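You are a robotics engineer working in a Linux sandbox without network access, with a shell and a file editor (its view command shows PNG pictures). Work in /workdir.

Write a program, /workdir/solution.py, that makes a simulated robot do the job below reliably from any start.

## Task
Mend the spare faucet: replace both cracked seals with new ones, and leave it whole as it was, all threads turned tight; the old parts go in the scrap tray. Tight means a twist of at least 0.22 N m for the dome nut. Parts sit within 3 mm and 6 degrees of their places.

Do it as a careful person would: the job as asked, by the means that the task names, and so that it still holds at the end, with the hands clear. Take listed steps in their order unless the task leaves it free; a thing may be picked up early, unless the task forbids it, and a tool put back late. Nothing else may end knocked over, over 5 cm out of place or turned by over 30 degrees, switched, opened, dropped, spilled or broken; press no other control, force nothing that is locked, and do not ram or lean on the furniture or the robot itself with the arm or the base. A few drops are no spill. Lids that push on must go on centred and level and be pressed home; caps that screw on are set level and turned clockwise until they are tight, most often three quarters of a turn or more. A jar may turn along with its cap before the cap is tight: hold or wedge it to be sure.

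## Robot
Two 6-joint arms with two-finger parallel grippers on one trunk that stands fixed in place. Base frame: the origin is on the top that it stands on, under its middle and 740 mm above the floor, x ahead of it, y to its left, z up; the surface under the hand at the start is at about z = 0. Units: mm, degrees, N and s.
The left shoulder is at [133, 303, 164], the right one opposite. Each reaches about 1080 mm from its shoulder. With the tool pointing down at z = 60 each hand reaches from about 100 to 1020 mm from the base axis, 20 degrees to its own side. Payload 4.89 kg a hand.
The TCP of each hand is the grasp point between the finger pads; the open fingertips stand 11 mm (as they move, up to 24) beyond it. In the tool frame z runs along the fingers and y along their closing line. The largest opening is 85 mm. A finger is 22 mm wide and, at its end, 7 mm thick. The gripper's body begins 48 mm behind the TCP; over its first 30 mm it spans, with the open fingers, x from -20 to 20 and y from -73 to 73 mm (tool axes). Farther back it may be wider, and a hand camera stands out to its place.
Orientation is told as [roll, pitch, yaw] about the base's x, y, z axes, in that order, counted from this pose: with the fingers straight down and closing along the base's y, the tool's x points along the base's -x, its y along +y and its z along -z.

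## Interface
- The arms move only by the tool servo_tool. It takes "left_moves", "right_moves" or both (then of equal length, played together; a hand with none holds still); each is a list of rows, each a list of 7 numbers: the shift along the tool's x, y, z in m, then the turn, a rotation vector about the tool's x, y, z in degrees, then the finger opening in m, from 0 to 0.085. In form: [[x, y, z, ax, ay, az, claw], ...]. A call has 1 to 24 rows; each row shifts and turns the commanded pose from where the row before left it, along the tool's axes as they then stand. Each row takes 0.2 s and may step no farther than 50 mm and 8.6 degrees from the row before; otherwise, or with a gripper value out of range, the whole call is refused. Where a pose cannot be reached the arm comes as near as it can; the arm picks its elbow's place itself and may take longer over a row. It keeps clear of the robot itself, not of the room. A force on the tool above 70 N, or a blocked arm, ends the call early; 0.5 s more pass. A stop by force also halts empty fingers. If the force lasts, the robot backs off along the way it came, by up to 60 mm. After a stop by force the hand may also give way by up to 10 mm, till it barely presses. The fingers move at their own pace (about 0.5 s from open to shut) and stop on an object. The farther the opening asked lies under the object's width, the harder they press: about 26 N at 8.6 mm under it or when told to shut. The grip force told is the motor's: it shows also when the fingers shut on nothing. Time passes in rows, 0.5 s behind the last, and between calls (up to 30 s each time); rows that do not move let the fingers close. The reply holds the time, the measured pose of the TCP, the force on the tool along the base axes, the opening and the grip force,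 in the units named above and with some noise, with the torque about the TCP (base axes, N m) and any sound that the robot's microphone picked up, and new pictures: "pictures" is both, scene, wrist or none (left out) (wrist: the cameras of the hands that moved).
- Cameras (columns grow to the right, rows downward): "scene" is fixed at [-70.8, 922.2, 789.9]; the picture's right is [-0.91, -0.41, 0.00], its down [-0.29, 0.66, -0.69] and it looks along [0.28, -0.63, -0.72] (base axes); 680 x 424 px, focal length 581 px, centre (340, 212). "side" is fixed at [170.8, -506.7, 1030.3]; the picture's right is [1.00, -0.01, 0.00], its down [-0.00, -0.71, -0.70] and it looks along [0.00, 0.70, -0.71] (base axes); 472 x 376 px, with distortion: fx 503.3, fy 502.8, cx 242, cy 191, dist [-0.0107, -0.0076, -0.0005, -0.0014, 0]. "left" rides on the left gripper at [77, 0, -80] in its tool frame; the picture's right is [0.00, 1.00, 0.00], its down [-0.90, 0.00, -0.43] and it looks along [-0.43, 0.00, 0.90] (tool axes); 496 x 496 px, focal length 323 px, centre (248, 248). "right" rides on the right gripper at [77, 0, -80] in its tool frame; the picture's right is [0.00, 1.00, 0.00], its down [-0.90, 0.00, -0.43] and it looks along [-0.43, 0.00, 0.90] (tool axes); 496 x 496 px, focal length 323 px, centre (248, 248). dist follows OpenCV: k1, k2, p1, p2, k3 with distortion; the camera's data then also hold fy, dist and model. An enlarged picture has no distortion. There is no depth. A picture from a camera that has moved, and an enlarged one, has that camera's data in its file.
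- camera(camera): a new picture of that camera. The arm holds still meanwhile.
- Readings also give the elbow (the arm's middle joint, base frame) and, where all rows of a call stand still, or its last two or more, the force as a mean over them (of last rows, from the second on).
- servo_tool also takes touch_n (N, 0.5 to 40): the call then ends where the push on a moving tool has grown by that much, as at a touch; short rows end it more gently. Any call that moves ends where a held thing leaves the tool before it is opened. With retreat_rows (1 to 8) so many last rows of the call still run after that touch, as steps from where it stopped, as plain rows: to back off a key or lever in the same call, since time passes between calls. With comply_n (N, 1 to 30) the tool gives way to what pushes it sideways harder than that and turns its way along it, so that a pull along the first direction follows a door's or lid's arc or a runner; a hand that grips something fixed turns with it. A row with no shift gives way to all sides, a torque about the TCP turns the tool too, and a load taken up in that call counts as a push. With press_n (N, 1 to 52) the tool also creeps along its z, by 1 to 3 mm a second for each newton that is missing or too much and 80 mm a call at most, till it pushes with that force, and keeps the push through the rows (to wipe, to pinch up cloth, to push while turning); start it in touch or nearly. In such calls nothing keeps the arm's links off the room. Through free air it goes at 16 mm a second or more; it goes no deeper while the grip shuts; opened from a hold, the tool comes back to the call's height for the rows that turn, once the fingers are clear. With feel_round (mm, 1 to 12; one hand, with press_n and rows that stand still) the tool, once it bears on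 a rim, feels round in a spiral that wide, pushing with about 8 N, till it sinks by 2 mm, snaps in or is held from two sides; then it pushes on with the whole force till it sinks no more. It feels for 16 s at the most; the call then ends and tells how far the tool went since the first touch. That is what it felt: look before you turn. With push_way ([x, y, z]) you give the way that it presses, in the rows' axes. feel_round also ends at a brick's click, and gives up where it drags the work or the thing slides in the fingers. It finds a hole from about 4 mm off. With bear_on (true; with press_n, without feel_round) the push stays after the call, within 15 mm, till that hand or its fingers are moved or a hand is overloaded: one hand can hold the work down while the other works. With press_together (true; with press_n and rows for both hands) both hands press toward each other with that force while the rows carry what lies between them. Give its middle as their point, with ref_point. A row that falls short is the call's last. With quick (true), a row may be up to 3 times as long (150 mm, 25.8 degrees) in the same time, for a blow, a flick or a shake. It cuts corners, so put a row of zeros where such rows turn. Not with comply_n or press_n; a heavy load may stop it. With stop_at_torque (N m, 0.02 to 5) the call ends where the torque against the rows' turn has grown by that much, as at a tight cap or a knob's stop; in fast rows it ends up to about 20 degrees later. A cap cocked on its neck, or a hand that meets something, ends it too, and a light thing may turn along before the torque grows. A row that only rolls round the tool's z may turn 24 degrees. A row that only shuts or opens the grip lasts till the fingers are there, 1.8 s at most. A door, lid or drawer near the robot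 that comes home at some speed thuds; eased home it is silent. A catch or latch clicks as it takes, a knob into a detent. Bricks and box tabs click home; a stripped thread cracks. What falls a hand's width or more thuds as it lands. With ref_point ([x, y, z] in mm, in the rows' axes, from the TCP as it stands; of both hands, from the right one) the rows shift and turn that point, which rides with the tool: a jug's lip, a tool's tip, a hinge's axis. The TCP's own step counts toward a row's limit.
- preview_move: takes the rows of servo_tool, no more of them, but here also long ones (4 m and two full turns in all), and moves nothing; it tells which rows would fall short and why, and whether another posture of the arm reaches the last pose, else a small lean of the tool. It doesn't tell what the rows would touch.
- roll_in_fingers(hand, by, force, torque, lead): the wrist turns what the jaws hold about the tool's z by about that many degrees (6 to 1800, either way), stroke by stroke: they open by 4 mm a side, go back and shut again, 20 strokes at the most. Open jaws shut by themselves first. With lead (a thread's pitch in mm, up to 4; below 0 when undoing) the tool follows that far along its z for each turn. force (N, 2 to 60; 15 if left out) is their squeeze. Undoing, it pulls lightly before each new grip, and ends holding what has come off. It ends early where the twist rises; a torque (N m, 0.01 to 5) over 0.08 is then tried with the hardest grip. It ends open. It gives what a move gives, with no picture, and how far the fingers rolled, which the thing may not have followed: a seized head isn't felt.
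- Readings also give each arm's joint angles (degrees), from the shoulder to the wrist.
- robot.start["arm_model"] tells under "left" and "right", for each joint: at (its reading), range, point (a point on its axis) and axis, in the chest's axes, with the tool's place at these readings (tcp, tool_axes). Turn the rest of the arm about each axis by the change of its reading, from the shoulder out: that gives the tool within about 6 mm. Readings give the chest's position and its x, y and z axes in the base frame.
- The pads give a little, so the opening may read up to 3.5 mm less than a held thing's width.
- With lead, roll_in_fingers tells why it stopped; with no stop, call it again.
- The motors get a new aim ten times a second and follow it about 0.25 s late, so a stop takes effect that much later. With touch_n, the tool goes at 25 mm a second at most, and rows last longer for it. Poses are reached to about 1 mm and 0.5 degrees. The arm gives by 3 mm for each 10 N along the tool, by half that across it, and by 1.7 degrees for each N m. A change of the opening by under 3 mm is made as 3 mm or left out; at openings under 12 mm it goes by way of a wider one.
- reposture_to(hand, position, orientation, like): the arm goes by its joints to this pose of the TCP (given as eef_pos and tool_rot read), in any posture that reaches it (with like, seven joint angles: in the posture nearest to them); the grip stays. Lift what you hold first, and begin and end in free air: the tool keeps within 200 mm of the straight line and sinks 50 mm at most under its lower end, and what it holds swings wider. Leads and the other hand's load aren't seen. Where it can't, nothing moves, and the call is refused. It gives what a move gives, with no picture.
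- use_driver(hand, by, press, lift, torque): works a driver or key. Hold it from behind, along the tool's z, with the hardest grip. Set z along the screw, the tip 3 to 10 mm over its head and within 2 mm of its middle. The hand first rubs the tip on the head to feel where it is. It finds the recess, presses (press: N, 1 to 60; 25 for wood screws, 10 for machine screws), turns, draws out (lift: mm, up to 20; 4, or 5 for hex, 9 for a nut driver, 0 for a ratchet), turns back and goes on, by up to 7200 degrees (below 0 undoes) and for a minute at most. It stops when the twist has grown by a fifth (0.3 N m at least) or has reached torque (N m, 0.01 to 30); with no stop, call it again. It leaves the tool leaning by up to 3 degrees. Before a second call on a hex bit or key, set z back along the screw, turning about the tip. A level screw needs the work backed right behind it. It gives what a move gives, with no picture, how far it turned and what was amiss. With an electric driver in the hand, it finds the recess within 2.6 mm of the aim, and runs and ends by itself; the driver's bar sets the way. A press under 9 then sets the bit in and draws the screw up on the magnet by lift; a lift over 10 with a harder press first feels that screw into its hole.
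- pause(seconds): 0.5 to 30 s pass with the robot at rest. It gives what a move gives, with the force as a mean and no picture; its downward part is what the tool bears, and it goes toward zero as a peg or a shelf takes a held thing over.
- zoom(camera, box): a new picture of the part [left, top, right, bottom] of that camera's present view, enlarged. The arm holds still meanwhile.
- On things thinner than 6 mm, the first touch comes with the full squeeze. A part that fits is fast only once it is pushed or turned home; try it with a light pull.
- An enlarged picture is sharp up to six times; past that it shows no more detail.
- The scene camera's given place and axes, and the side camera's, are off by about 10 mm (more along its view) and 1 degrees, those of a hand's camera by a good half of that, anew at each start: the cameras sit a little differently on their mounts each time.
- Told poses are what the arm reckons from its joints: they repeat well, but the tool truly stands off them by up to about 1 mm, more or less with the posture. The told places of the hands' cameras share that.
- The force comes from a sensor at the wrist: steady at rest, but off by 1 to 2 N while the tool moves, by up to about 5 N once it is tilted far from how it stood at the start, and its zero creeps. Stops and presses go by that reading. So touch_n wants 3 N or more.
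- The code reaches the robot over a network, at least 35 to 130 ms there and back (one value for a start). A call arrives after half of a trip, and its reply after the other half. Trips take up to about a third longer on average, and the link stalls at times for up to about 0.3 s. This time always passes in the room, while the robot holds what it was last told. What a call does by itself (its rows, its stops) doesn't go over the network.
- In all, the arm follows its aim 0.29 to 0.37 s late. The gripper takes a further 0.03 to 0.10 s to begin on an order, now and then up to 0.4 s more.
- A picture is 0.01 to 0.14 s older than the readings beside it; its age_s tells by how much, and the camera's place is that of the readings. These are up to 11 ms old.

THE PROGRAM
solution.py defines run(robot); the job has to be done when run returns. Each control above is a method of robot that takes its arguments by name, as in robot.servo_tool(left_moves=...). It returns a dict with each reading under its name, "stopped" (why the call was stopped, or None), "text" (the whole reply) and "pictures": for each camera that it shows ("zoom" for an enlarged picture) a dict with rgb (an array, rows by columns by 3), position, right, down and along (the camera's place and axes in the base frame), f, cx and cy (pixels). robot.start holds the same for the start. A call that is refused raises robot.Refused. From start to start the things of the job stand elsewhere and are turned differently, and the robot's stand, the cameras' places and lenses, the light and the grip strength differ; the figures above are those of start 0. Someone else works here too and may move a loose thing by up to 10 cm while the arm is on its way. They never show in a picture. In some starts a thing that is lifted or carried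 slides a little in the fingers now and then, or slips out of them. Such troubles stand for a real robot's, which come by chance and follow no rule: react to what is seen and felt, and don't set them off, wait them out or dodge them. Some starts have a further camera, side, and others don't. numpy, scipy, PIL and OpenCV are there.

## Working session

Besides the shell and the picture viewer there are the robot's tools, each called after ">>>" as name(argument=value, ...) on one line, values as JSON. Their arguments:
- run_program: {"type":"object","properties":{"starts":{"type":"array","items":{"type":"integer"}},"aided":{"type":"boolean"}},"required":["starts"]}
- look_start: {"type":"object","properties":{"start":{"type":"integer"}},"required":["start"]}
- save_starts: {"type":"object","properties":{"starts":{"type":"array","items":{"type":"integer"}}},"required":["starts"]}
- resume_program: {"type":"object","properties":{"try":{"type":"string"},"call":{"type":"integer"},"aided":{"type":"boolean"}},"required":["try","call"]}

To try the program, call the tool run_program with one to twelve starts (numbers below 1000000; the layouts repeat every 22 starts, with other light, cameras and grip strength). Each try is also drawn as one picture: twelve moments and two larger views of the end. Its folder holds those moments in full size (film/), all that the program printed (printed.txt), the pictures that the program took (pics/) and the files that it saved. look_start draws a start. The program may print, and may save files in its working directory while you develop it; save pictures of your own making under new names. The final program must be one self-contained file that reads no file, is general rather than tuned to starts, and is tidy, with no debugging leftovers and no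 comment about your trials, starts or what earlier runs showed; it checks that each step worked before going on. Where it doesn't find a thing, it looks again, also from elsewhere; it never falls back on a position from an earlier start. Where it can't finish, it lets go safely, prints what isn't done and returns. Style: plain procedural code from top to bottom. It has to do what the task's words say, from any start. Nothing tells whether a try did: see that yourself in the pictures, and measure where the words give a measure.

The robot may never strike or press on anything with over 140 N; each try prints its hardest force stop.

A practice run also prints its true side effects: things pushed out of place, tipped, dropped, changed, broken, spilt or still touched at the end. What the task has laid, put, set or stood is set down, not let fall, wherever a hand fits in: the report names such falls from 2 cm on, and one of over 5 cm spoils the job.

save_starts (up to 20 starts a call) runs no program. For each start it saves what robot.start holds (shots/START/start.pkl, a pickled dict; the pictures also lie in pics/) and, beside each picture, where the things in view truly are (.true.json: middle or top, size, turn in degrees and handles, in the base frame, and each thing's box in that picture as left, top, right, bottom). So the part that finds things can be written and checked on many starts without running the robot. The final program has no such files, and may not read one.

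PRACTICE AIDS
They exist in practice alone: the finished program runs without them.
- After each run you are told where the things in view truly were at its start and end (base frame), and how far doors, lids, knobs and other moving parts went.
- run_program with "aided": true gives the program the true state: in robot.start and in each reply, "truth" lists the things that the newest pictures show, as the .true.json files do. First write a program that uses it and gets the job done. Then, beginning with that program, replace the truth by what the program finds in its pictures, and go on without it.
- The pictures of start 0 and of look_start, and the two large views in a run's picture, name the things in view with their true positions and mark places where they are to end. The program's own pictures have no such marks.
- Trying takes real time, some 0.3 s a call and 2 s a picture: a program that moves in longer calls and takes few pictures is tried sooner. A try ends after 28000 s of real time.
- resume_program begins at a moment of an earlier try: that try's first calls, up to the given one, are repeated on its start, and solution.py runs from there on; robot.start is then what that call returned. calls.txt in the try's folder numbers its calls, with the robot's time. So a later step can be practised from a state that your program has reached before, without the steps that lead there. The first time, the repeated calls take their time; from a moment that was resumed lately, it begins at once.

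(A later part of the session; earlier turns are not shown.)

```bash
cd /workdir && ls && wc -l src/* && cat build.sh bexp.sh last.sh && cat src/core.py
```

```text
bexp.sh
build.sh
exp.py
last.sh
lib0.py
map.py
mont.py
off.py
old
pics
runs
shots
solution.py
src
start0
t1.py
t2.py
t3.py
t4.py
t5.py
t_kin.py
t_or.py
tr.py
trace.txt
vis.py
  201 src/core.py
   16 src/exp0.py
   23 src/exp1.py
  223 src/motion.py
  352 src/sight.py
  609 src/task.py
   45 src/truth.py
 1469 total
cat src/core.py src/motion.py src/sight.py src/truth.py src/task.py > solution.py
cat src/core.py src/motion.py src/sight.py src/truth.py src/task.py src/exp0.py src/exp1.py > solution.py
# usage: last.sh [n] [k]: log lines of the k-th newest run
d=$(ls -d runs/* | sort | tail -${2:-1} | head -1); echo $d; grep '^#' $d/trace.txt | tail -${1:-60} | cut -c1-170
"""Replace both seals of the spare faucet with the left arm. Lengths in mm, angles in degrees."""
from itertools import product
from types import SimpleNamespace

import cv2
import numpy as np
from scipy.ndimage import gaussian_filter, map_coordinates, maximum_filter
from scipy.optimize import least_squares, minimize
from scipy.spatial.distance import cdist
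from scipy.spatial.transform import Rotation

X, Y, Z = np.eye(3)

# The arm: link lengths, sideways offset of the wrist, and the hand camera in the tool frame.
UPPER_ARM, FOREARM, WRIST_LINK, WRIST_OFFSET, TOOL_LENGTH = 425.0, 393.0, 100.0, 134.0, 242.0
JOINT_LOW = np.array([-165, -88, 8, -60, 15, -168])
JOINT_HIGH = np.array([165, 105, 157.3, 265, 165, 168])
CAMERA_PLACE, CAMERA_LEAN = np.array([77.0, 0.0, -80.0]), 25.5

MARGIN, SAFE_SWING = 8.0, 22.0

# Where the camera is pointed to see the table in the left arm's reach, and that table in cells.
SWEEP = ((260, 650), (260, 550), (480, 350), (480, 350), (280, 300), (250, 0), (100, 220))
TABLE_CELLS = np.array(list(product(range(0, 800, 5), range(-200, 1050, 5), [0])), float)
BLUE, RED = np.array([-1.0, 0.0, 1.0]), np.array([1.0, -1.0, 0.0])

# The faucet, in heights above the table. The spout's frame is at the foot of its hub, x along the tube.
CAP_REACH, CAP_HEIGHT, CAP_RADIUS = 100.0, 76.7, 6.5
LOWER_SEAT, HUB_FOOT, UPPER_SEAT, NUT_FOOT, STUD_TOP = 44.0, 50.0, 92.0, 102.0, 115.5
RING_RADIUS, RING_BORE, RING_HEIGHT = 18.0, 13.5, 10.0
NUT_RADIUS, NUT_HEIGHT, THREAD_PITCH = 20.0, 27.0, 1.5
HUB_RADIUS, HUB_HEIGHT, TUBE_RADIUS = 23.0, 42.0, 10.5
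TUBE = np.array([[15, 0, 20], [40, 0, 28], [60, 0, 35.5], [80, 0, 44.3], [120, 0, 63], [131, 0, 66.5], [142, 0, 65],
                 [151, 0, 57], [154, 0, 44], [154, 0, 38]])
TUBE_GRIP, TUBE_MIDDLE, TUBE_SLOPE = np.array([50.0, 0.0, 41.0]), np.array([117.0, 0.0, 61.5]), 25.0
SPOUT_SAG, SPOUT_REST = 2.0, 13.0
TRAY_HALF, TRAY_FLOOR, TRAY_RIM = np.array([62.0, 47.0]), 4.0, 22.0
LEAFLET = np.array([[-210, -96, 5], [210, -96, 5], [210, 48, 267], [-210, 48, 267]])
TIGHTEN_TO = 0.4

S = SimpleNamespace()


class Trouble(Exception):
    """A step went wrong."""


# ---------------------------------------------------------------- geometry

def turn(axis, angle):
    return Rotation.from_rotvec(np.asarray(axis, float) * angle, degrees=True).as_matrix()


def heading(angle):
    return np.array([np.cos(np.radians(angle)), np.sin(np.radians(angle)), 0.0])


def bearing(vector):
    return np.degrees(np.arctan2(vector[1], vector[0]))


def wrap(angle):
    return (angle + 180) % 360 - 180


def at_height(point, z):
    return np.array([point[0], point[1], z], float)


def flat_distance(a, b):
    return np.hypot(a[0] - b[0], a[1] - b[1])


def downward(yaw, lean=0.0):
    """Tool axes, fingers down. A lean turns about the closing line and takes the wrist toward yaw."""
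    return turn(Z, yaw) @ turn(Y, lean) @ np.diag([-1.0, 1.0, -1.0])


def fingertip(opening):
    """How far the fingertips stand beyond the TCP."""
    return np.interp(opening, [20, 36, 46, 60, 85], [23.3, 22.3, 21.0, 18.2, 10.0])


def swung(pose, centre, angle, rise=0.0):
    """The pose turned about the upright line through centre."""
    spin = turn(Z, angle)
    return centre + spin @ (pose[0] - centre) + rise * Z, spin @ pose[1]


def shifted(pose, shift):
    return pose[0] + shift, pose[1]


def drawn_back(pose, distance):
    return shifted(pose, -distance * pose[1][:, 2])


def line(start, end, step=35.0, twist=8.0):
    """Poses along the straight way from start to end, one for each row."""
    spin = Rotation.from_matrix(start[1].T @ end[1]).as_rotvec(degrees=True)
    count = int(max(1, np.ceil(np.linalg.norm(end[0] - start[0]) / step), np.ceil(np.linalg.norm(spin) / twist)))
    return [(start[0] + (end[0] - start[0]) * k / count, start[1] @ turn(spin, k / count))
            for k in range(1, count + 1)]


def balls(start, end, radius, spacing=None):
    """A rod as a row of balls (x, y, z, radius)."""
    count = int(np.linalg.norm(np.subtract(end, start)) / (spacing or radius)) + 2
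    return np.column_stack([np.linspace(start, end, count), np.full(count, float(radius))])


def placed(shape, origin, axes):
    return np.column_stack([origin + shape[:, :3] @ axes.T, shape[:, 3]])


def gap(these, those):
    return (cdist(these[:, :3], those[:, :3]) - these[:, 3:] - those[:, 3]).min()


# ---------------------------------------------------------------- model of the left arm

def arm_points(joints):
    """The arm's sideways axis, its elbow, two wrist points and the tool's pose at these joint angles."""
    ahead, side = heading(-joints[0]), heading(-joints[0] - 90)
    upper, fore, link = np.radians([joints[1], joints[1] + joints[2], joints[1] + joints[2] - joints[3] + 90])
    elbow = S.shoulder + UPPER_ARM * (np.sin(upper) * ahead + np.cos(upper) * Z)
    first = elbow + FOREARM * (np.sin(fore) * ahead + np.cos(fore) * Z)
    axis = np.sin(link) * ahead + np.cos(link) * Z
    wrist = first + WRIST_OFFSET * side + WRIST_LINK * axis
    along = turn(axis, joints[4] - 90) @ np.cross(axis, side)
    across = turn(along, -joints[5]) @ -axis
    axes = np.column_stack([across, np.cross(along, across), along])
    return side, elbow, first, wrist, (wrist + TOOL_LENGTH * along, axes)


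def joints_for(pose):
    """Joint angles for a tool pose with the elbow up, or None where it is out of reach."""
    along = pose[1][:, 2]
    wrist = pose[0] - TOOL_LENGTH * along - S.shoulder
    radius = np.hypot(wrist[0], wrist[1])
    if radius < WRIST_OFFSET + 25:
        return None
    swing = bearing(wrist) + np.degrees(np.arcsin(WRIST_OFFSET / radius))
    ahead, side = heading(swing), heading(swing - 90)
    axis = np.cross(side, along)
    axis /= np.linalg.norm(axis)
    first = wrist - WRIST_LINK * axis
    out, up = first @ ahead, first[2]
    cosine = (out ** 2 + up ** 2 - UPPER_ARM ** 2 - FOREARM ** 2) / (2 * UPPER_ARM * FOREARM)
    if abs(cosine) > 1:
        return None
    bend = np.arccos(cosine)
    upper = np.arctan2(out, up) - np.arctan2(FOREARM * np.sin(bend), UPPER_ARM + FOREARM * cosine)
    link = np.arctan2(axis @ ahead, axis[2])
    across = pose[1][:, 0]
    roll = np.arctan2(np.cross(axis, across) @ along, -axis @ across)
    joints = np.degrees([-np.radians(swing), upper, bend, upper + bend - link + np.pi / 2,
                         np.arccos(along @ side), roll])
    return joints if np.all(joints > JOINT_LOW) and np.all(joints < JOINT_HIGH) else None


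def hand_shape(opening):
    """The hand as balls in the tool frame: the fingers, and the rest with the camera."""
    half, tip = opening / 2, fingertip(opening)
    finger = [(-6, half + 4, tip - 5, 5), (6, half + 4, tip - 5, 5), (0, half + 6, tip - 20, 10),
              (0, half + 12, tip - 42, 15)]
    knuckle = [(0, half / 2 + 28, -45, 20), (0, half / 2 + 30, -68, 20)]
    body = [(0, 0, -85, 38), (0, 0, -120, 42), (0, 0, -160, 42), (82, 0, -92, 30), (48, 0, -125, 22)]
    mirror = np.array([1, -1, 1, 1])
    return np.vstack([finger, finger * mirror]), np.vstack([knuckle, knuckle * mirror, body])


def arm_shape(joints):
    """The arm as balls: its column, shoulder and upper arm, which the hand can meet; and all that moves."""
    side, elbow, first, wrist, tool = arm_points(joints)
    second = first + WRIST_OFFSET * side
    upper = balls(S.shoulder + 138 * side, elbow + 138 * side, 56, 45)
    near = np.vstack([balls(at_height(S.shoulder, 20), S.shoulder + 10 * Z, 66),
                      balls(S.shoulder + 60 * side, S.shoulder + 160 * side, 64, 35), upper])
    return near, np.vstack([balls(S.shoulder + 95 * side, S.shoulder + 138 * side, 82), upper,
                            balls(elbow, first, 48, 50), balls(first - 20 * side, second, 50),
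                            balls(second - 0.25 * (wrist - second), wrist, 52),
                            balls(wrist - 20 * tool[1][:, 2], wrist + 50 * tool[1][:, 2], 50)])


def clearance(pose, opening, ignore=(), load=None):
    """Least distance of the arm from the room and from itself. Hand and load may come close to what is ignored."""
    joints = joints_for(pose)
    if joints is None:
        return -100.0
    near, arm = arm_shape(joints)
    fingers, body = (placed(shape, *pose) for shape in hand_shape(opening))
    hand = np.vstack([fingers, body] + ([] if load is None else [placed(load, *pose)]))
    return min([gap(hand, near) - 24, (body[:, 2] - body[:, 3]).min(), (arm[:, 2] - arm[:, 3]).min()]
               + [gap(arm if name in ignore else np.vstack([arm, hand]), shape) for name, shape in S.room.items()])


def arm_room(pose):
    """Least distance of the arm, without the hand, from the room at this pose."""
    joints = joints_for(pose)
    return np.inf if joints is None else gap(arm_shape(joints)[1], np.vstack(list(S.room.values())))
```

```bash
cd /workdir && cat src/motion.py
```

```text
def spout_shape():
    tube = [balls(a, b, TUBE_RADIUS + 1) for a, b in zip(TUBE, TUBE[1:])]
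    return np.vstack([balls(18 * Z, 24 * Z, HUB_RADIUS + 3)] + tube)


def note_spout(foot, axes):
    S.room['spout'] = placed(spout_shape(), foot, axes)


def note_faucet(post, along):
    side = np.cross(Z, along)
    board = [balls(post + s * side - 145 * along + 10 * Z, post + s * side + 145 * along + 10 * Z, 16)
             for s in (-32, 0, 32)]
    handles = [balls(post + s * along + 35 * Z, post + s * along + 55 * Z, 27) for s in (-CAP_REACH, CAP_REACH)]
    S.room['faucet'] = np.vstack(board + handles)
    S.room['post'] = balls(post + 30 * Z, post + 108 * Z, 22, 12)


def note_mast():
    S.room['mast'] = np.vstack([balls([0, 0, 20], [0, 0, 50], 50), balls([-90, 0, 75], [60, 0, 75], 32),
                                balls([-10, 0, 80], [-110, 20, 850], 32), [[-90, 20, 850, 75]]])


# ---------------------------------------------------------------- moving

def act(name, **arguments):
    S.now = getattr(S.robot, name)(**arguments)


def tool_pose(hand='left'):
    spin = Rotation.from_euler('xyz', S.now[hand + '_tool_rot'], degrees=True).as_matrix()
    return np.array(S.now[hand + '_eef_pos']), spin @ downward(0)


def tool_yaw():
    return bearing(tool_pose()[1][:, 1]) - 90


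def force():
    return np.array(S.now['left_ft_force'])


def steps(start, poses):
    """Shift and turn from each pose to the next, in the tool's axes."""
    return [[*(a[1].T @ (b[0] - a[0]) / 1000), *Rotation.from_matrix(a[1].T @ b[1]).as_rotvec(degrees=True)]
            for a, b in zip([start] + poses, poses)]


def play(moves, **options):
    """Play the rows at the present opening. True if a touch or a twist ended them early."""
    for first in range(0, len(moves), 24):
        rows = np.array(moves[first:first + 24], float)
        act('servo_tool', left_moves=[[*row, S.opening / 1000] for row in rows.tolist()], **options)
        for row in rows:
            S.aim = S.aim[0] + S.aim[1] @ row[:3] * 1000, S.aim[1] @ turn(row[3:], 1)
        trace(options)  # DEV
        point, axes = tool_pose()
        if 'press_n' in options:
            S.aim = shifted(S.aim, (point - S.aim[0]) @ axes[:, 2] * axes[:, 2])
        astray = np.linalg.norm(point - S.aim[0]) > 1.2 or np.abs(axes - S.aim[1]).max() > 0.01
        if S.now['stopped'] or astray and rows[:, :6].any() and np.linalg.norm(force()) < 5:
            S.aim = point, axes
        if 'out of reach' in S.now['text'] or 'blocked' in (S.now['stopped'] or ''):
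            S.aim = point, axes
            raise Trouble('the arm could not get there')
        if S.now['stopped']:
            return True
    return False


def fingers(opening):
    S.opening = opening
    play([[0] * 6])


def rest():
    """Stand still for a moment and give the mean force."""
    play([[0] * 6] * 2)
    return force()


def follow(poses, **options):
    """Go through the poses. True if the tool touched something on the way."""
    if min(arm_room(pose) for pose in poses) < min(0, arm_room(S.aim)) - 2:
        raise Trouble('the arm would touch something')
    while play(steps(S.aim, poses), **options):
        if 'left the tool' not in S.now['stopped']:
            return True
        check_load()
        nearest = int(np.argmin([np.linalg.norm(pose[0] - tool_pose()[0]) for pose in poses]))
        poses = line(S.aim, poses[nearest]) + poses[nearest + 1:]
    return False


def move(pose, step=35.0):
    if follow(line(S.aim, pose, step)):
        raise Trouble('the hand met something')


def feel(pose, push=4.0, step=4.0):
    """Go slowly toward the pose. True if the tool touched something first."""
    return follow(line(S.aim, pose, step), touch_n=push)


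def rise(height, step=35.0):
    move(shifted(S.aim, height * Z), step)


def back_off(distance):
    move(drawn_back(S.aim, distance))


def roll(angle, pitch=0.0, step=18.0, **options):
    """Turn about the tool's own axis, clockwise from above, and follow a thread of that pitch."""
    count = int(abs(angle) / (step + 0.01)) + 1
    return play([[0, 0, pitch * angle / 360 / count / 1000, 0, 0, angle / count]] * count, **options)


def check_load():
    """Make sure that what was picked up is still between the fingers."""
    if S.load is not None and not holds(*S.load.widths):
        name, S.load = S.load.name, None
        S.places[name].append(at_height(tool_pose()[0], 0))
        raise Trouble(f'the {name} slipped out of the fingers')


def holds(least, most):
    return least < S.now['left_gripper_width'] < most and S.now['left_gripper_force'] > 1.5


def joint_way(start, end):
    """Poses from start to end with all joints turning evenly, close enough together for one row each."""
    first, last = joints_for(start), joints_for(end)
    if first is None or last is None:
        return None
    count = int(np.abs(last - first).max() / 8) + 1
    while True:
        way = [arm_points(first + (last - first) * k / count)[-1] for k in range(1, count)] + [end]
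        sizes = np.array(steps(start, way))
        if np.linalg.norm(sizes[:, :3], axis=1).max() < 0.04 and np.linalg.norm(sizes[:, 3:], axis=1).max() < 8.2:
            return way
        count += 1 + count // 6


def travel(goal):
    """Take the lowest way to the goal that keeps clear of the room and of the arm itself."""
    start, load = S.aim, S.load and S.load.shape
    needed = min(2 * MARGIN, clearance(start, S.opening, load=load), clearance(goal, S.opening, load=load)) - 2
    best, widest = None, min(needed, 0) - 0.1
    for height, slant in product((0, 120, 170, 220, 280, 340, 420), (False, True)):
        ends = [shifted(pose, (-pose[1][:, 2] if slant else Z) * max(0, height - pose[0][2])) for pose in (start, goal)]
        way = joint_way(*ends)
        if way is None:
            continue
        way = line(start, ends[0]) + way + line(ends[1], goal)
        room = min(clearance(pose, S.opening, load=load) for pose in way)
        if room > widest:
            best, widest = way, room
        if widest >= needed:
            break
    if best is None:
        raise Trouble('there is no clear way for the arm')
    if follow(best):
        raise Trouble('the hand met something on its way')
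    check_load()


def roomiest(options, room, enough=3 * MARGIN):
    """The first of the options that has enough room, else the one with most."""
    best, widest = None, MARGIN / 2
    for option in options:
        free = room(option)
        if free >= enough:
            return option
        if free > widest:
            best, widest = option, free
    if best is None:
        raise Trouble('there is no room for the hand')
    return best


def yaws_from_here(spacing=15):
    """All yaws of the tool: first the nearest to its present one, and after a failure others."""
    now = tool_yaw() + 50 * S.failures
    return sorted(range(-180, 180, spacing), key=lambda yaw: abs(wrap(yaw - now)))


def clear_sweep(room):
    """Least and greatest yaw of the longest sweep of the tool that has room all along."""
    yaws = np.arange(-180, 180, 5)
    free = np.tile([room(yaw) > MARGIN for yaw in yaws], 2)
    best, length = (0, 0), 0
    for index, clear in enumerate(free):
        length = length + 1 if clear else 0
        if length - 1 > (best[1] - best[0]) / 5:
            best = (5 * (index - length + 1) - 180, 5 * index - 180)
    return best


def park_right_arm():
    start = tool_pose('right')
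    base = np.array(S.now['chest position']) + S.robot.start['arm_model']['right']['point'][0]
    high = at_height(start[0], max(start[0][2], 430)), start[1]
    way = line(start, high, 45) + line(high, (at_height(base + [330, 60, 0], high[0][2]), start[1]), 45)
    act('servo_tool', right_moves=[[*map(float, step), 0.085] for step in steps(start, way)][:24])


def unfold_left_arm():
    """Where the arm starts bent over backward, fold it up above its base and swing it round behind."""
    joints, usual = np.delete(S.now['left_joint angles'], 2), joints_for(tool_pose())
    if usual is not None and abs(usual[0] - joints[0]) < 10:
        return
    folded, front = np.array([joints[0], -40, 80, 40, 90, joints[5]]), np.array([0, -40, 80, 40, 90, 0])
    stations = [*np.linspace(joints, folded, 3)[1:], *np.linspace(folded, front, 5)[1:], [0, -25, 85, 60, 90, 0]]
    for station in stations:
        point, axes = arm_points(station)[-1]
        angles = Rotation.from_matrix(axes @ downward(0)).as_euler('xyz', degrees=True)
        act('reposture_to', hand='left', position=point.tolist(), orientation=angles.tolist(),
            like=np.insert(np.array(station, float), 2, 0).tolist())
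        S.aim = tool_pose()
        log('reposture', S.now['left_joint angles'], S.now['stopped'])  # DEV
```

```bash
cd /workdir && cat src/sight.py
```

```text
# ---------------------------------------------------------------- the hand camera

def camera_frame(view, error=None):
    """Place and axes of the hand camera at a view, set right by the error of its mount."""
    error = S.mount_error if error is None else error
    return view.place + view.axes @ error[:3], view.axes @ turn(error[3:], 1)


def project(view, points, error=None):
    """Pixels (column + i row) at which a view shows points, and pixels to the mm there."""
    place, axes = camera_frame(view, error)
    local = (points - place) @ axes
    scale = view.focal / np.maximum(local[..., 2], 1.0)
    return (local[..., 0] + 1j * local[..., 1]) * scale + view.centre, scale


def unproject(view, pixel, height):
    place, axes = camera_frame(view)
    ray = axes @ [(pixel - view.centre).real, (pixel - view.centre).imag, view.focal]
    return place + ray * (height - place[2]) / ray[2]


def sample(image, pixels, order=1):
    return map_coordinates(image, [pixels.imag, pixels.real], order=order)


def blurred(image, width):
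    return gaussian_filter(image, (width, width, 0)[:image.ndim])


def colour_at(view, points):
    pixels = project(view, points)[0]
    return np.median([sample(view.light[..., channel], pixels) for channel in range(3)], axis=1)


def view_of(picture, pose, opening):
    """A picture with its log colours, the part that the arm leaves free, and its edges (angles doubled)."""
    view = SimpleNamespace(place=np.array(picture['position']), focal=picture['f'],
                           axes=np.column_stack([picture['right'], picture['down'], picture['along']]),
                           centre=picture['cx'] + 1j * picture['cy'] - (0.5 + 0.5j),
                           light=blurred(np.log(picture['rgb'].astype(np.float32) + 20), 0.8))
    joints, (tips, body) = joints_for(pose), hand_shape(opening)
    own = np.vstack([placed(tips + [0, 0, 0, 4], *pose), placed(body[:4], *pose)]
                    + ([] if joints is None else [arm_shape(joints)[0]]))
    view.free = np.ones(view.light.shape[:2], np.float32)
    for pixel, scale, radius in zip(*project(view, own[:, :3]), own[:, 3]):
        if scale < 10:
            cv2.circle(view.free, (int(pixel.real), int(pixel.imag)), int(radius * scale), 0, -1)
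    slope = np.gradient(view.light, axis=1) + 1j * np.gradient(view.light, axis=0)
    view.contrast = (np.abs(slope) ** 2).sum(axis=2)
    view.edges = view.free * (slope ** 2).sum(axis=2) / (view.contrast + 20 * np.quantile(view.contrast, 0.3) + 1e-6)
    return view


def note_bare_table(view):
    """Mark the cells of the table that a view sees steeply from above as bare or not."""
    pixels = project(view, TABLE_CELLS)[0]
    rays = TABLE_CELLS - view.place
    seen = (sample(view.free, pixels, 0) > 0) & (np.hypot(rays[:, 0], rays[:, 1]) < 0.75 * view.place[2])
    S.bare[seen] = sample(maximum_filter(view.contrast, 3), pixels[seen], 0) < 0.008


def bare_table(body):
    under = (cdist(TABLE_CELLS[:, :2], body[:, :2]) < body[:, 3]).any(axis=1)
    return under.any() and S.bare[under].mean() > 0.97


def take_view():
    reply = S.robot.camera(camera='left')
    keep(reply)  # DEV
    view = view_of(reply['pictures']['left'], tool_pose(), S.now['left_gripper_width'])
    note_bare_table(view)
    return view


def look_at(target, distance, yaw=None, tilt=0, apart=(), swing=180):
    """Take a view of the target, about at this yaw and tilt, away from some other views and within a swing."""
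    def room(option):
        axes = downward(option[0], CAMERA_LEAN + option[1])
        camera = target - distance * axes @ turn(Y, -CAMERA_LEAN)[:, 2]
        pose = camera - axes @ CAMERA_PLACE, axes
        joints = joints_for(pose)
        if joints is None or -joints[0] > swing or any(
                np.linalg.norm(camera - view.place) < 0.3 * distance for view in apart):
            return -1
        poses[option] = pose
        hidden = gap(balls(target + 10 * Z, camera, 15), np.vstack([arm_shape(joints)[0], S.room['mast']])) < 0
        return -1 if hidden else clearance(pose, S.opening, load=S.load and S.load.shape)
    poses, yaw = {}, tool_yaw() if yaw is None else yaw
    options = sorted(product(range(-180, 180, 15), range(-45, 46, 15)),
                     key=lambda option: abs(wrap(option[0] - yaw)) / 8 + abs(option[1] - tilt))
    travel(poses[roomiest(options, room)])
    return take_view()


# ---------------------------------------------------------------- fitting outlines to edges

def wire(corners, spacing, radius=0.0):
    """An outline along the corners: rows of point, direction, and the offset of a rod's flank."""
    rows = []
    for a, b in zip(np.array(corners, float), np.array(corners[1:], float)):
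        count = max(1, round(np.linalg.norm(b - a) / spacing))
        rows += [[*(a + (b - a) * (k + 0.5) / count), *(b - a) / np.linalg.norm(b - a), flank]
                 for k in range(count) for flank in {radius, -radius}]
    return np.array(rows)


def circle(radius, height, count=16):
    return np.array([[*(radius * heading(angle) + height * Z), *heading(angle + 90), 0]
                     for angle in np.arange(count) * 360 / count])


def turned(outline, axes, shift=(0, 0, 0)):
    return np.column_stack([outline[:, :3] @ axes.T + shift, outline[:, 3:6] @ axes.T, outline[:, 6]])


def match(view, edges, outline, origins, order=1):
    """How well the edges of a view follow the outline at each of the origins, from 0 to 1."""
    points = origins[..., None, :] + outline[:, :3]
    pixels, scale = project(view, points)
    way = project(view, points + outline[:, 3:6])[0] - pixels
    way /= np.abs(way) + 1e-9
    return -(sample(edges, pixels + 1j * way * scale * outline[:, 6], order) * way.conj() ** 2).real.mean(axis=-1)


def softened(view, near, step):
    """The edges of a view, spread so that a search in these steps near a point does not miss them."""
    return blurred(view.edges, max(0.8, 0.45 * step * view.focal / np.linalg.norm(view.place - near)))


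def refine(views, outline, origin, yaw, step=4.0, turning=True):
    """Shift and turn an outline, in ever finer steps, to where it fits best."""
    def score(x):
        shape = turned(outline, turn(Z, yaw + lever * x[2]))
        return np.mean([match(view, edges, shape, origin + x * [1, 1, 0]) for view, edges in zip(views, fields)])
    lever, best = np.degrees(turning / np.linalg.norm(outline[:, :2], axis=1).mean()), np.zeros(3)
    for size in np.geomspace(step, 1.5, 2 + int(step / 8)):
        fields = [softened(view, origin, size) for view in views]
        best = minimize(lambda x: -score(x), best, method='Nelder-Mead',
                        options=dict(initial_simplex=best + size * (np.eye(4, 3) - 0.25), xatol=size / 10, fatol=1)).x
    return SimpleNamespace(origin=origin + best * [1, 1, 0], yaw=yaw + lever * best[2], score=score(best))


def search(views, outline, centre, reach, step, yaws=(0,), count=6):
    """The best few places and yaws of an outline within reach of the centre, the best first."""
    span = np.arange(-reach, reach + 1, step)
    origins = np.array([[centre[0] + x, centre[1] + y, 0.0] for x, y in product(span, span)])
    scores = np.zeros((len(yaws), len(origins)))
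    for view in views:
        edges = softened(view, centre, step)
        seen = sample(view.free, project(view, origins + outline[:, 2].mean() * Z)[0], 0) > 0
        for row, yaw in zip(scores, yaws):
            row[seen] += match(view, edges, turned(outline, turn(Z, yaw)), origins[seen], 0)
    fits = []
    while len(fits) < count and scores.max() > 0:
        row, column = np.unravel_index(scores.argmax(), scores.shape)
        fits.append(refine(views, outline, origins[column], yaws[row], step, turning=len(yaws) > 1))
        scores[:, np.linalg.norm(origins - origins[column], axis=1) < max(20, 2.5 * step)] = 0
    return sorted(fits, key=lambda fit: -fit.score)


# ---------------------------------------------------------------- finding the loose things

def ring_outline():
    return np.vstack([circle(radius, height) for radius in (RING_RADIUS, RING_BORE) for height in (1, RING_HEIGHT)])


def tray_outline():
    sides = [[[x * (TRAY_HALF[0] - 12), y * TRAY_HALF[1], TRAY_RIM] for x in (-1, 1)] for y in (-1, 1)]
    ends = [[[x * TRAY_HALF[0], y * (TRAY_HALF[1] - 12), TRAY_RIM] for y in (-1, 1)] for x in (-1, 1)]
    return np.vstack([wire(side, 12) for side in sides + ends])


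def spout_outline():
    upright = np.vstack([wire(TUBE[1:8], 8, TUBE_RADIUS), circle(HUB_RADIUS, HUB_HEIGHT), circle(13, HUB_HEIGHT)])
    return turned(upright, spout_axes(0, SPOUT_REST), resting_foot((0, 0)))


# For each kind of thing: its outline, the step of the search, the yaws tried and the least score.
LOOKS = {'new seal': (ring_outline, 4, (0,), 0.35), 'old seal': (ring_outline, 4, (0,), 0.3),
         'nut': (lambda: circle(NUT_RADIUS, 18, 24), 4, (0,), 0.27),
         'spout': (spout_outline, 6, range(0, 360, 6), 0.3), 'tray': (tray_outline, 8, range(0, 180, 10), 0.4)}


def has_colour_of(name, view, origin):
    if name == 'tray':
        inside = colour_at(view, origin + circle(35, TRAY_FLOOR)[:, :3])
        return (inside - np.median(view.light, axis=(0, 1))) @ RED > 0.4
    shade = (colour_at(view, origin + circle((RING_RADIUS + RING_BORE) / 2, RING_HEIGHT)[:, :3])
             - colour_at(view, origin + circle(RING_RADIUS + 12, 0)[:, :3]))
    black = shade[0] < -0.62 and shade @ BLUE > -0.25
    brown = not black and np.ptp(shade) > 0.25
    return {'new seal': black, 'old seal': brown, 'nut': not black and not brown, 'spout': True}[name]


def is_taken(name, origin):
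    """Whether something else that is known stands at this place."""
    others = [shape for other, shape in S.room.items() if other not in (name, 'tray')]
    others = np.vstack(others + [[[*S.shoulder, 66]]])
    return (np.hypot(*(others[:, :2] - origin[:2]).T) - others[:, 3]).min() < 2


def sightings(name, views, centre, reach):
    """The places within reach of the centre at which the views show such a thing, the likeliest first."""
    outline, step, yaws, least = LOOKS[name]
    fits = search(views, outline(), centre, reach, step, yaws, 3 + int(reach / 30))
    log('  sight', name, [(f.origin[:2].round().tolist(), round(float(f.yaw)), round(float(f.score), 2), bool(has_colour_of(name, views[0], f.origin)), bool(is_taken(name, f.origin))) for f in fits[:3]])  # DEV
    return [fit for fit in fits if fit.score > least and has_colour_of(name, views[0], fit.origin)
            and not is_taken(name, fit.origin)]


def look_round(guess):
    """Views of the table from ever new sides: first at the guess, then round it, then all over."""
    views = []
    around = [guess + 200 * heading(way) for way in range(0, 360, 60)]
    for index, target in enumerate([guess] * 3 + around + 2 * [at_height(place, 0) for place in SWEEP]):
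        try:
            views = views[-6:] + [look_at(target, 430 if index else 340, apart=views)]
        except Trouble:
            get_clear()
            continue
        yield views[-1]


def locate(name, guess, wanted=lambda fit: True):
    """Find a loose thing, and measure it in two close views."""
    tried = []
    for view in look_round(at_height(guess, 0)):
        for rough in sightings(name, [view], unproject(view, view.centre, 0), int(0.6 * view.place[2])):
            if not wanted(rough) or sum(flat_distance(rough.origin, place) < 15 for place in tried) > 1:
                continue
            tried.append(rough.origin)
            middle = rough.origin + turn(Z, rough.yaw) @ LOOKS[name][0]()[:, :3].mean(axis=0)
            try:
                close = [look_at(middle, 250)]
                close.append(look_at(middle, 250, rough.yaw + 90 if name == 'spout' else None, -15, close))
            except Trouble:
                get_clear()
                close = [view]
            for fit in sightings(name, close, rough.origin, 16)[:1]:
                fit.views = close
                log('located', name, fit.origin, fit.yaw, fit.score, true_place(name, fit.origin))  # DEV
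                return fit
    raise Trouble(f'the {name} is nowhere to be seen')


def still_there(name, fit):
    """Look again from where the hand is, to make sure that a thing has not been moved."""
    outline, _, yaws, least = LOOKS[name]
    view = take_view()
    again = refine([view], outline(), fit.origin, fit.yaw, turning=len(yaws) > 1)
    share = sample(view.free, project(view, fit.origin + outline()[:, :3] @ turn(Z, fit.yaw).T)[0]).mean()
    log('again', name, again.origin - fit.origin, again.score, share)  # DEV
    if again.score < 0.6 * least * share:
        raise Trouble(f'the {name} is no longer where it was')


# ---------------------------------------------------------------- the first look round

def cap_spots(view, colour):
    """Pixels of the spots of a cap's size that have more of a colour than all round them."""
    size = CAP_RADIUS * view.focal / np.linalg.norm(view.place - unproject(view, view.centre, CAP_HEIGHT))
    tint = (view.light @ colour).astype(np.float32)
    span = np.arange(-int(1.8 * size), int(1.8 * size) + 1)
    offsets = span + 1j * span[:, None]
    smooth = blurred(tint, 0.4 * size)
    excess = (smooth - cv2.dilate(smooth, (abs(abs(offsets) - 1.7 * size) < 0.7).astype(np.uint8))) * view.free
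    spots = []
    for row, column in np.argwhere((excess == maximum_filter(excess, len(span))) & (excess > 0.16)):
        pixels = column + 1j * row + offsets[abs(offsets) < 1.5 * size]
        inside = sample(tint, pixels) > smooth[row, column] - 0.6 * excess[row, column]
        if inside.any():
            spots.append(pixels[inside].mean())
    return spots


def spot_caps(views):
    """The blue and the red cap of the faucet's handles: the pair that most views show at the right distance."""
    pairs = np.array([[unproject(view, blue, CAP_HEIGHT), unproject(view, red, CAP_HEIGHT)] for view in views
                      for blue, red in product(cap_spots(view, BLUE), cap_spots(view, RED))]).reshape(-1, 2, 3)
    pairs = pairs[np.abs(np.linalg.norm(pairs[:, 1] - pairs[:, 0], axis=1) - 2 * CAP_REACH) < 12]
    alike = cdist(pairs.reshape(-1, 6), pairs.reshape(-1, 6)) < 45
    if len(pairs) == 0 or alike.sum(axis=1).max() < 2:
        raise Trouble('the faucet is nowhere to be seen')
    return pairs[alike[alike.sum(axis=1).argmax()]].mean(axis=0)


def measure_faucet(views):
    """Fit the places of the caps and the error of the camera's mount to all views; then find the spout's yaw."""
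    def misfit(x):
        caps = x[6:].reshape(2, 3)
        misses = np.array([project(view, caps[cap], x[:6])[0] - spot for view, cap, spot in sights])
        return np.concatenate([misses.real, misses.imag, x[:3] / 15, x[3:6] / 1.5, caps[:, 2] - CAP_HEIGHT,
                               [np.linalg.norm(caps[1] - caps[0]) - 2 * CAP_REACH]])
    spots = [(view, cap, spot) for view in views for cap in (0, 1) for spot in cap_spots(view, (BLUE, RED)[cap])]
    guess = np.append(S.mount_error, spot_caps(views))
    for gate in (22, 8, 3):
        expected = [project(view, guess[6:].reshape(2, 3)[cap], guess[:6]) for view, cap, _ in spots]
        sights = [spot for spot, (pixel, scale) in zip(spots, expected) if abs(spot[2] - pixel) < gate * scale]
        if len(sights) < 4:
            raise Trouble('the faucet is not seen well enough')
        guess = least_squares(misfit, guess, loss='soft_l1', f_scale=0.5).x
    S.mount_error, (blue, red) = guess[:6], guess[6:].reshape(2, 3)
    S.post = at_height((blue + red) / 2, 0)
    note_faucet(S.post, heading(bearing(red - blue)))
    foot, tube = at_height(S.post, HUB_FOOT), wire(TUBE[1:8], 8, TUBE_RADIUS)
    fields = [softened(view, foot, 2) for view in views]
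    scores = [sum(match(view, edges, turned(tube, turn(Z, yaw)), foot) for view, edges in zip(views, fields))
              for yaw in range(-180, 180)]
    log('faucet', len(sights), guess, np.argmax(scores) - 180, max(scores))  # DEV
    if max(scores) < 1:
        raise Trouble('the spout is not to be seen')
    set_spout(np.argmax(scores) - 180.0)


def measure_leaflet(views):
    """Find the leaflet that leans behind the work, to keep the arm off it."""
    outline, extra = wire(LEAFLET[[0, 1, 2, 3, 0]], 30), []
    for _ in range(3):
        fit = search(views + extra, outline, np.array([450.0, 380.0, 130.0]), 300, 12, range(-135, -44, 3), 12)[0]
        extra.append(look_at(fit.origin + 110 * Z, 480, 0, -15, extra, SAFE_SWING))
        again = refine(extra[-1:], outline, fit.origin, fit.yaw)
        log('leaflet', fit.origin, fit.yaw, fit.score, again.score)  # DEV
        if again.score > 0.38:
            break
    corners = fit.origin + LEAFLET @ turn(Z, fit.yaw).T
    S.room['leaflet'] = np.vstack([balls(foot, top, 14, 20) for foot, top in zip(np.linspace(corners[0], corners[1], 22),
                                                                                 np.linspace(corners[3], corners[2], 22))])


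def survey():
    """Look over the table from high up, with the shoulder kept off the work, and then closely at the faucet."""
    S.room['leaflet'] = balls([540, -600, 110], [540, 900, 110], 180)
    rise(max(0, 380 - S.aim[0][2]))
    for place in SWEEP:
        S.views.append(look_at(at_height(place, 50), 470, apart=S.views, swing=SAFE_SWING))
    measure_faucet(S.views)
    measure_leaflet(S.views)
    close = []
    for yaw, tilt, distance in ((0, 15, 300), (-90, 15, 240), (180, -15, 250), (120, -15, 300), (60, 0, 240)):
        close.append(look_at(S.post + 70 * Z, distance, yaw, tilt))
    measure_faucet(S.views + close)
    for name, count in (('tray', 1), ('new seal', 2)):
        fits = [fit for view in S.views for fit in sightings(name, [view], unproject(view, view.centre, 0), 300)]
        places = []
        for fit in sorted(fits, key=lambda fit: -fit.score):
            if all(flat_distance(fit.origin, place) > 30 for place in places):
                places.append(fit.origin)
        S.places[name] = (places + [S.post] * count)[:count]
    log('places', S.places)  # DEV
```

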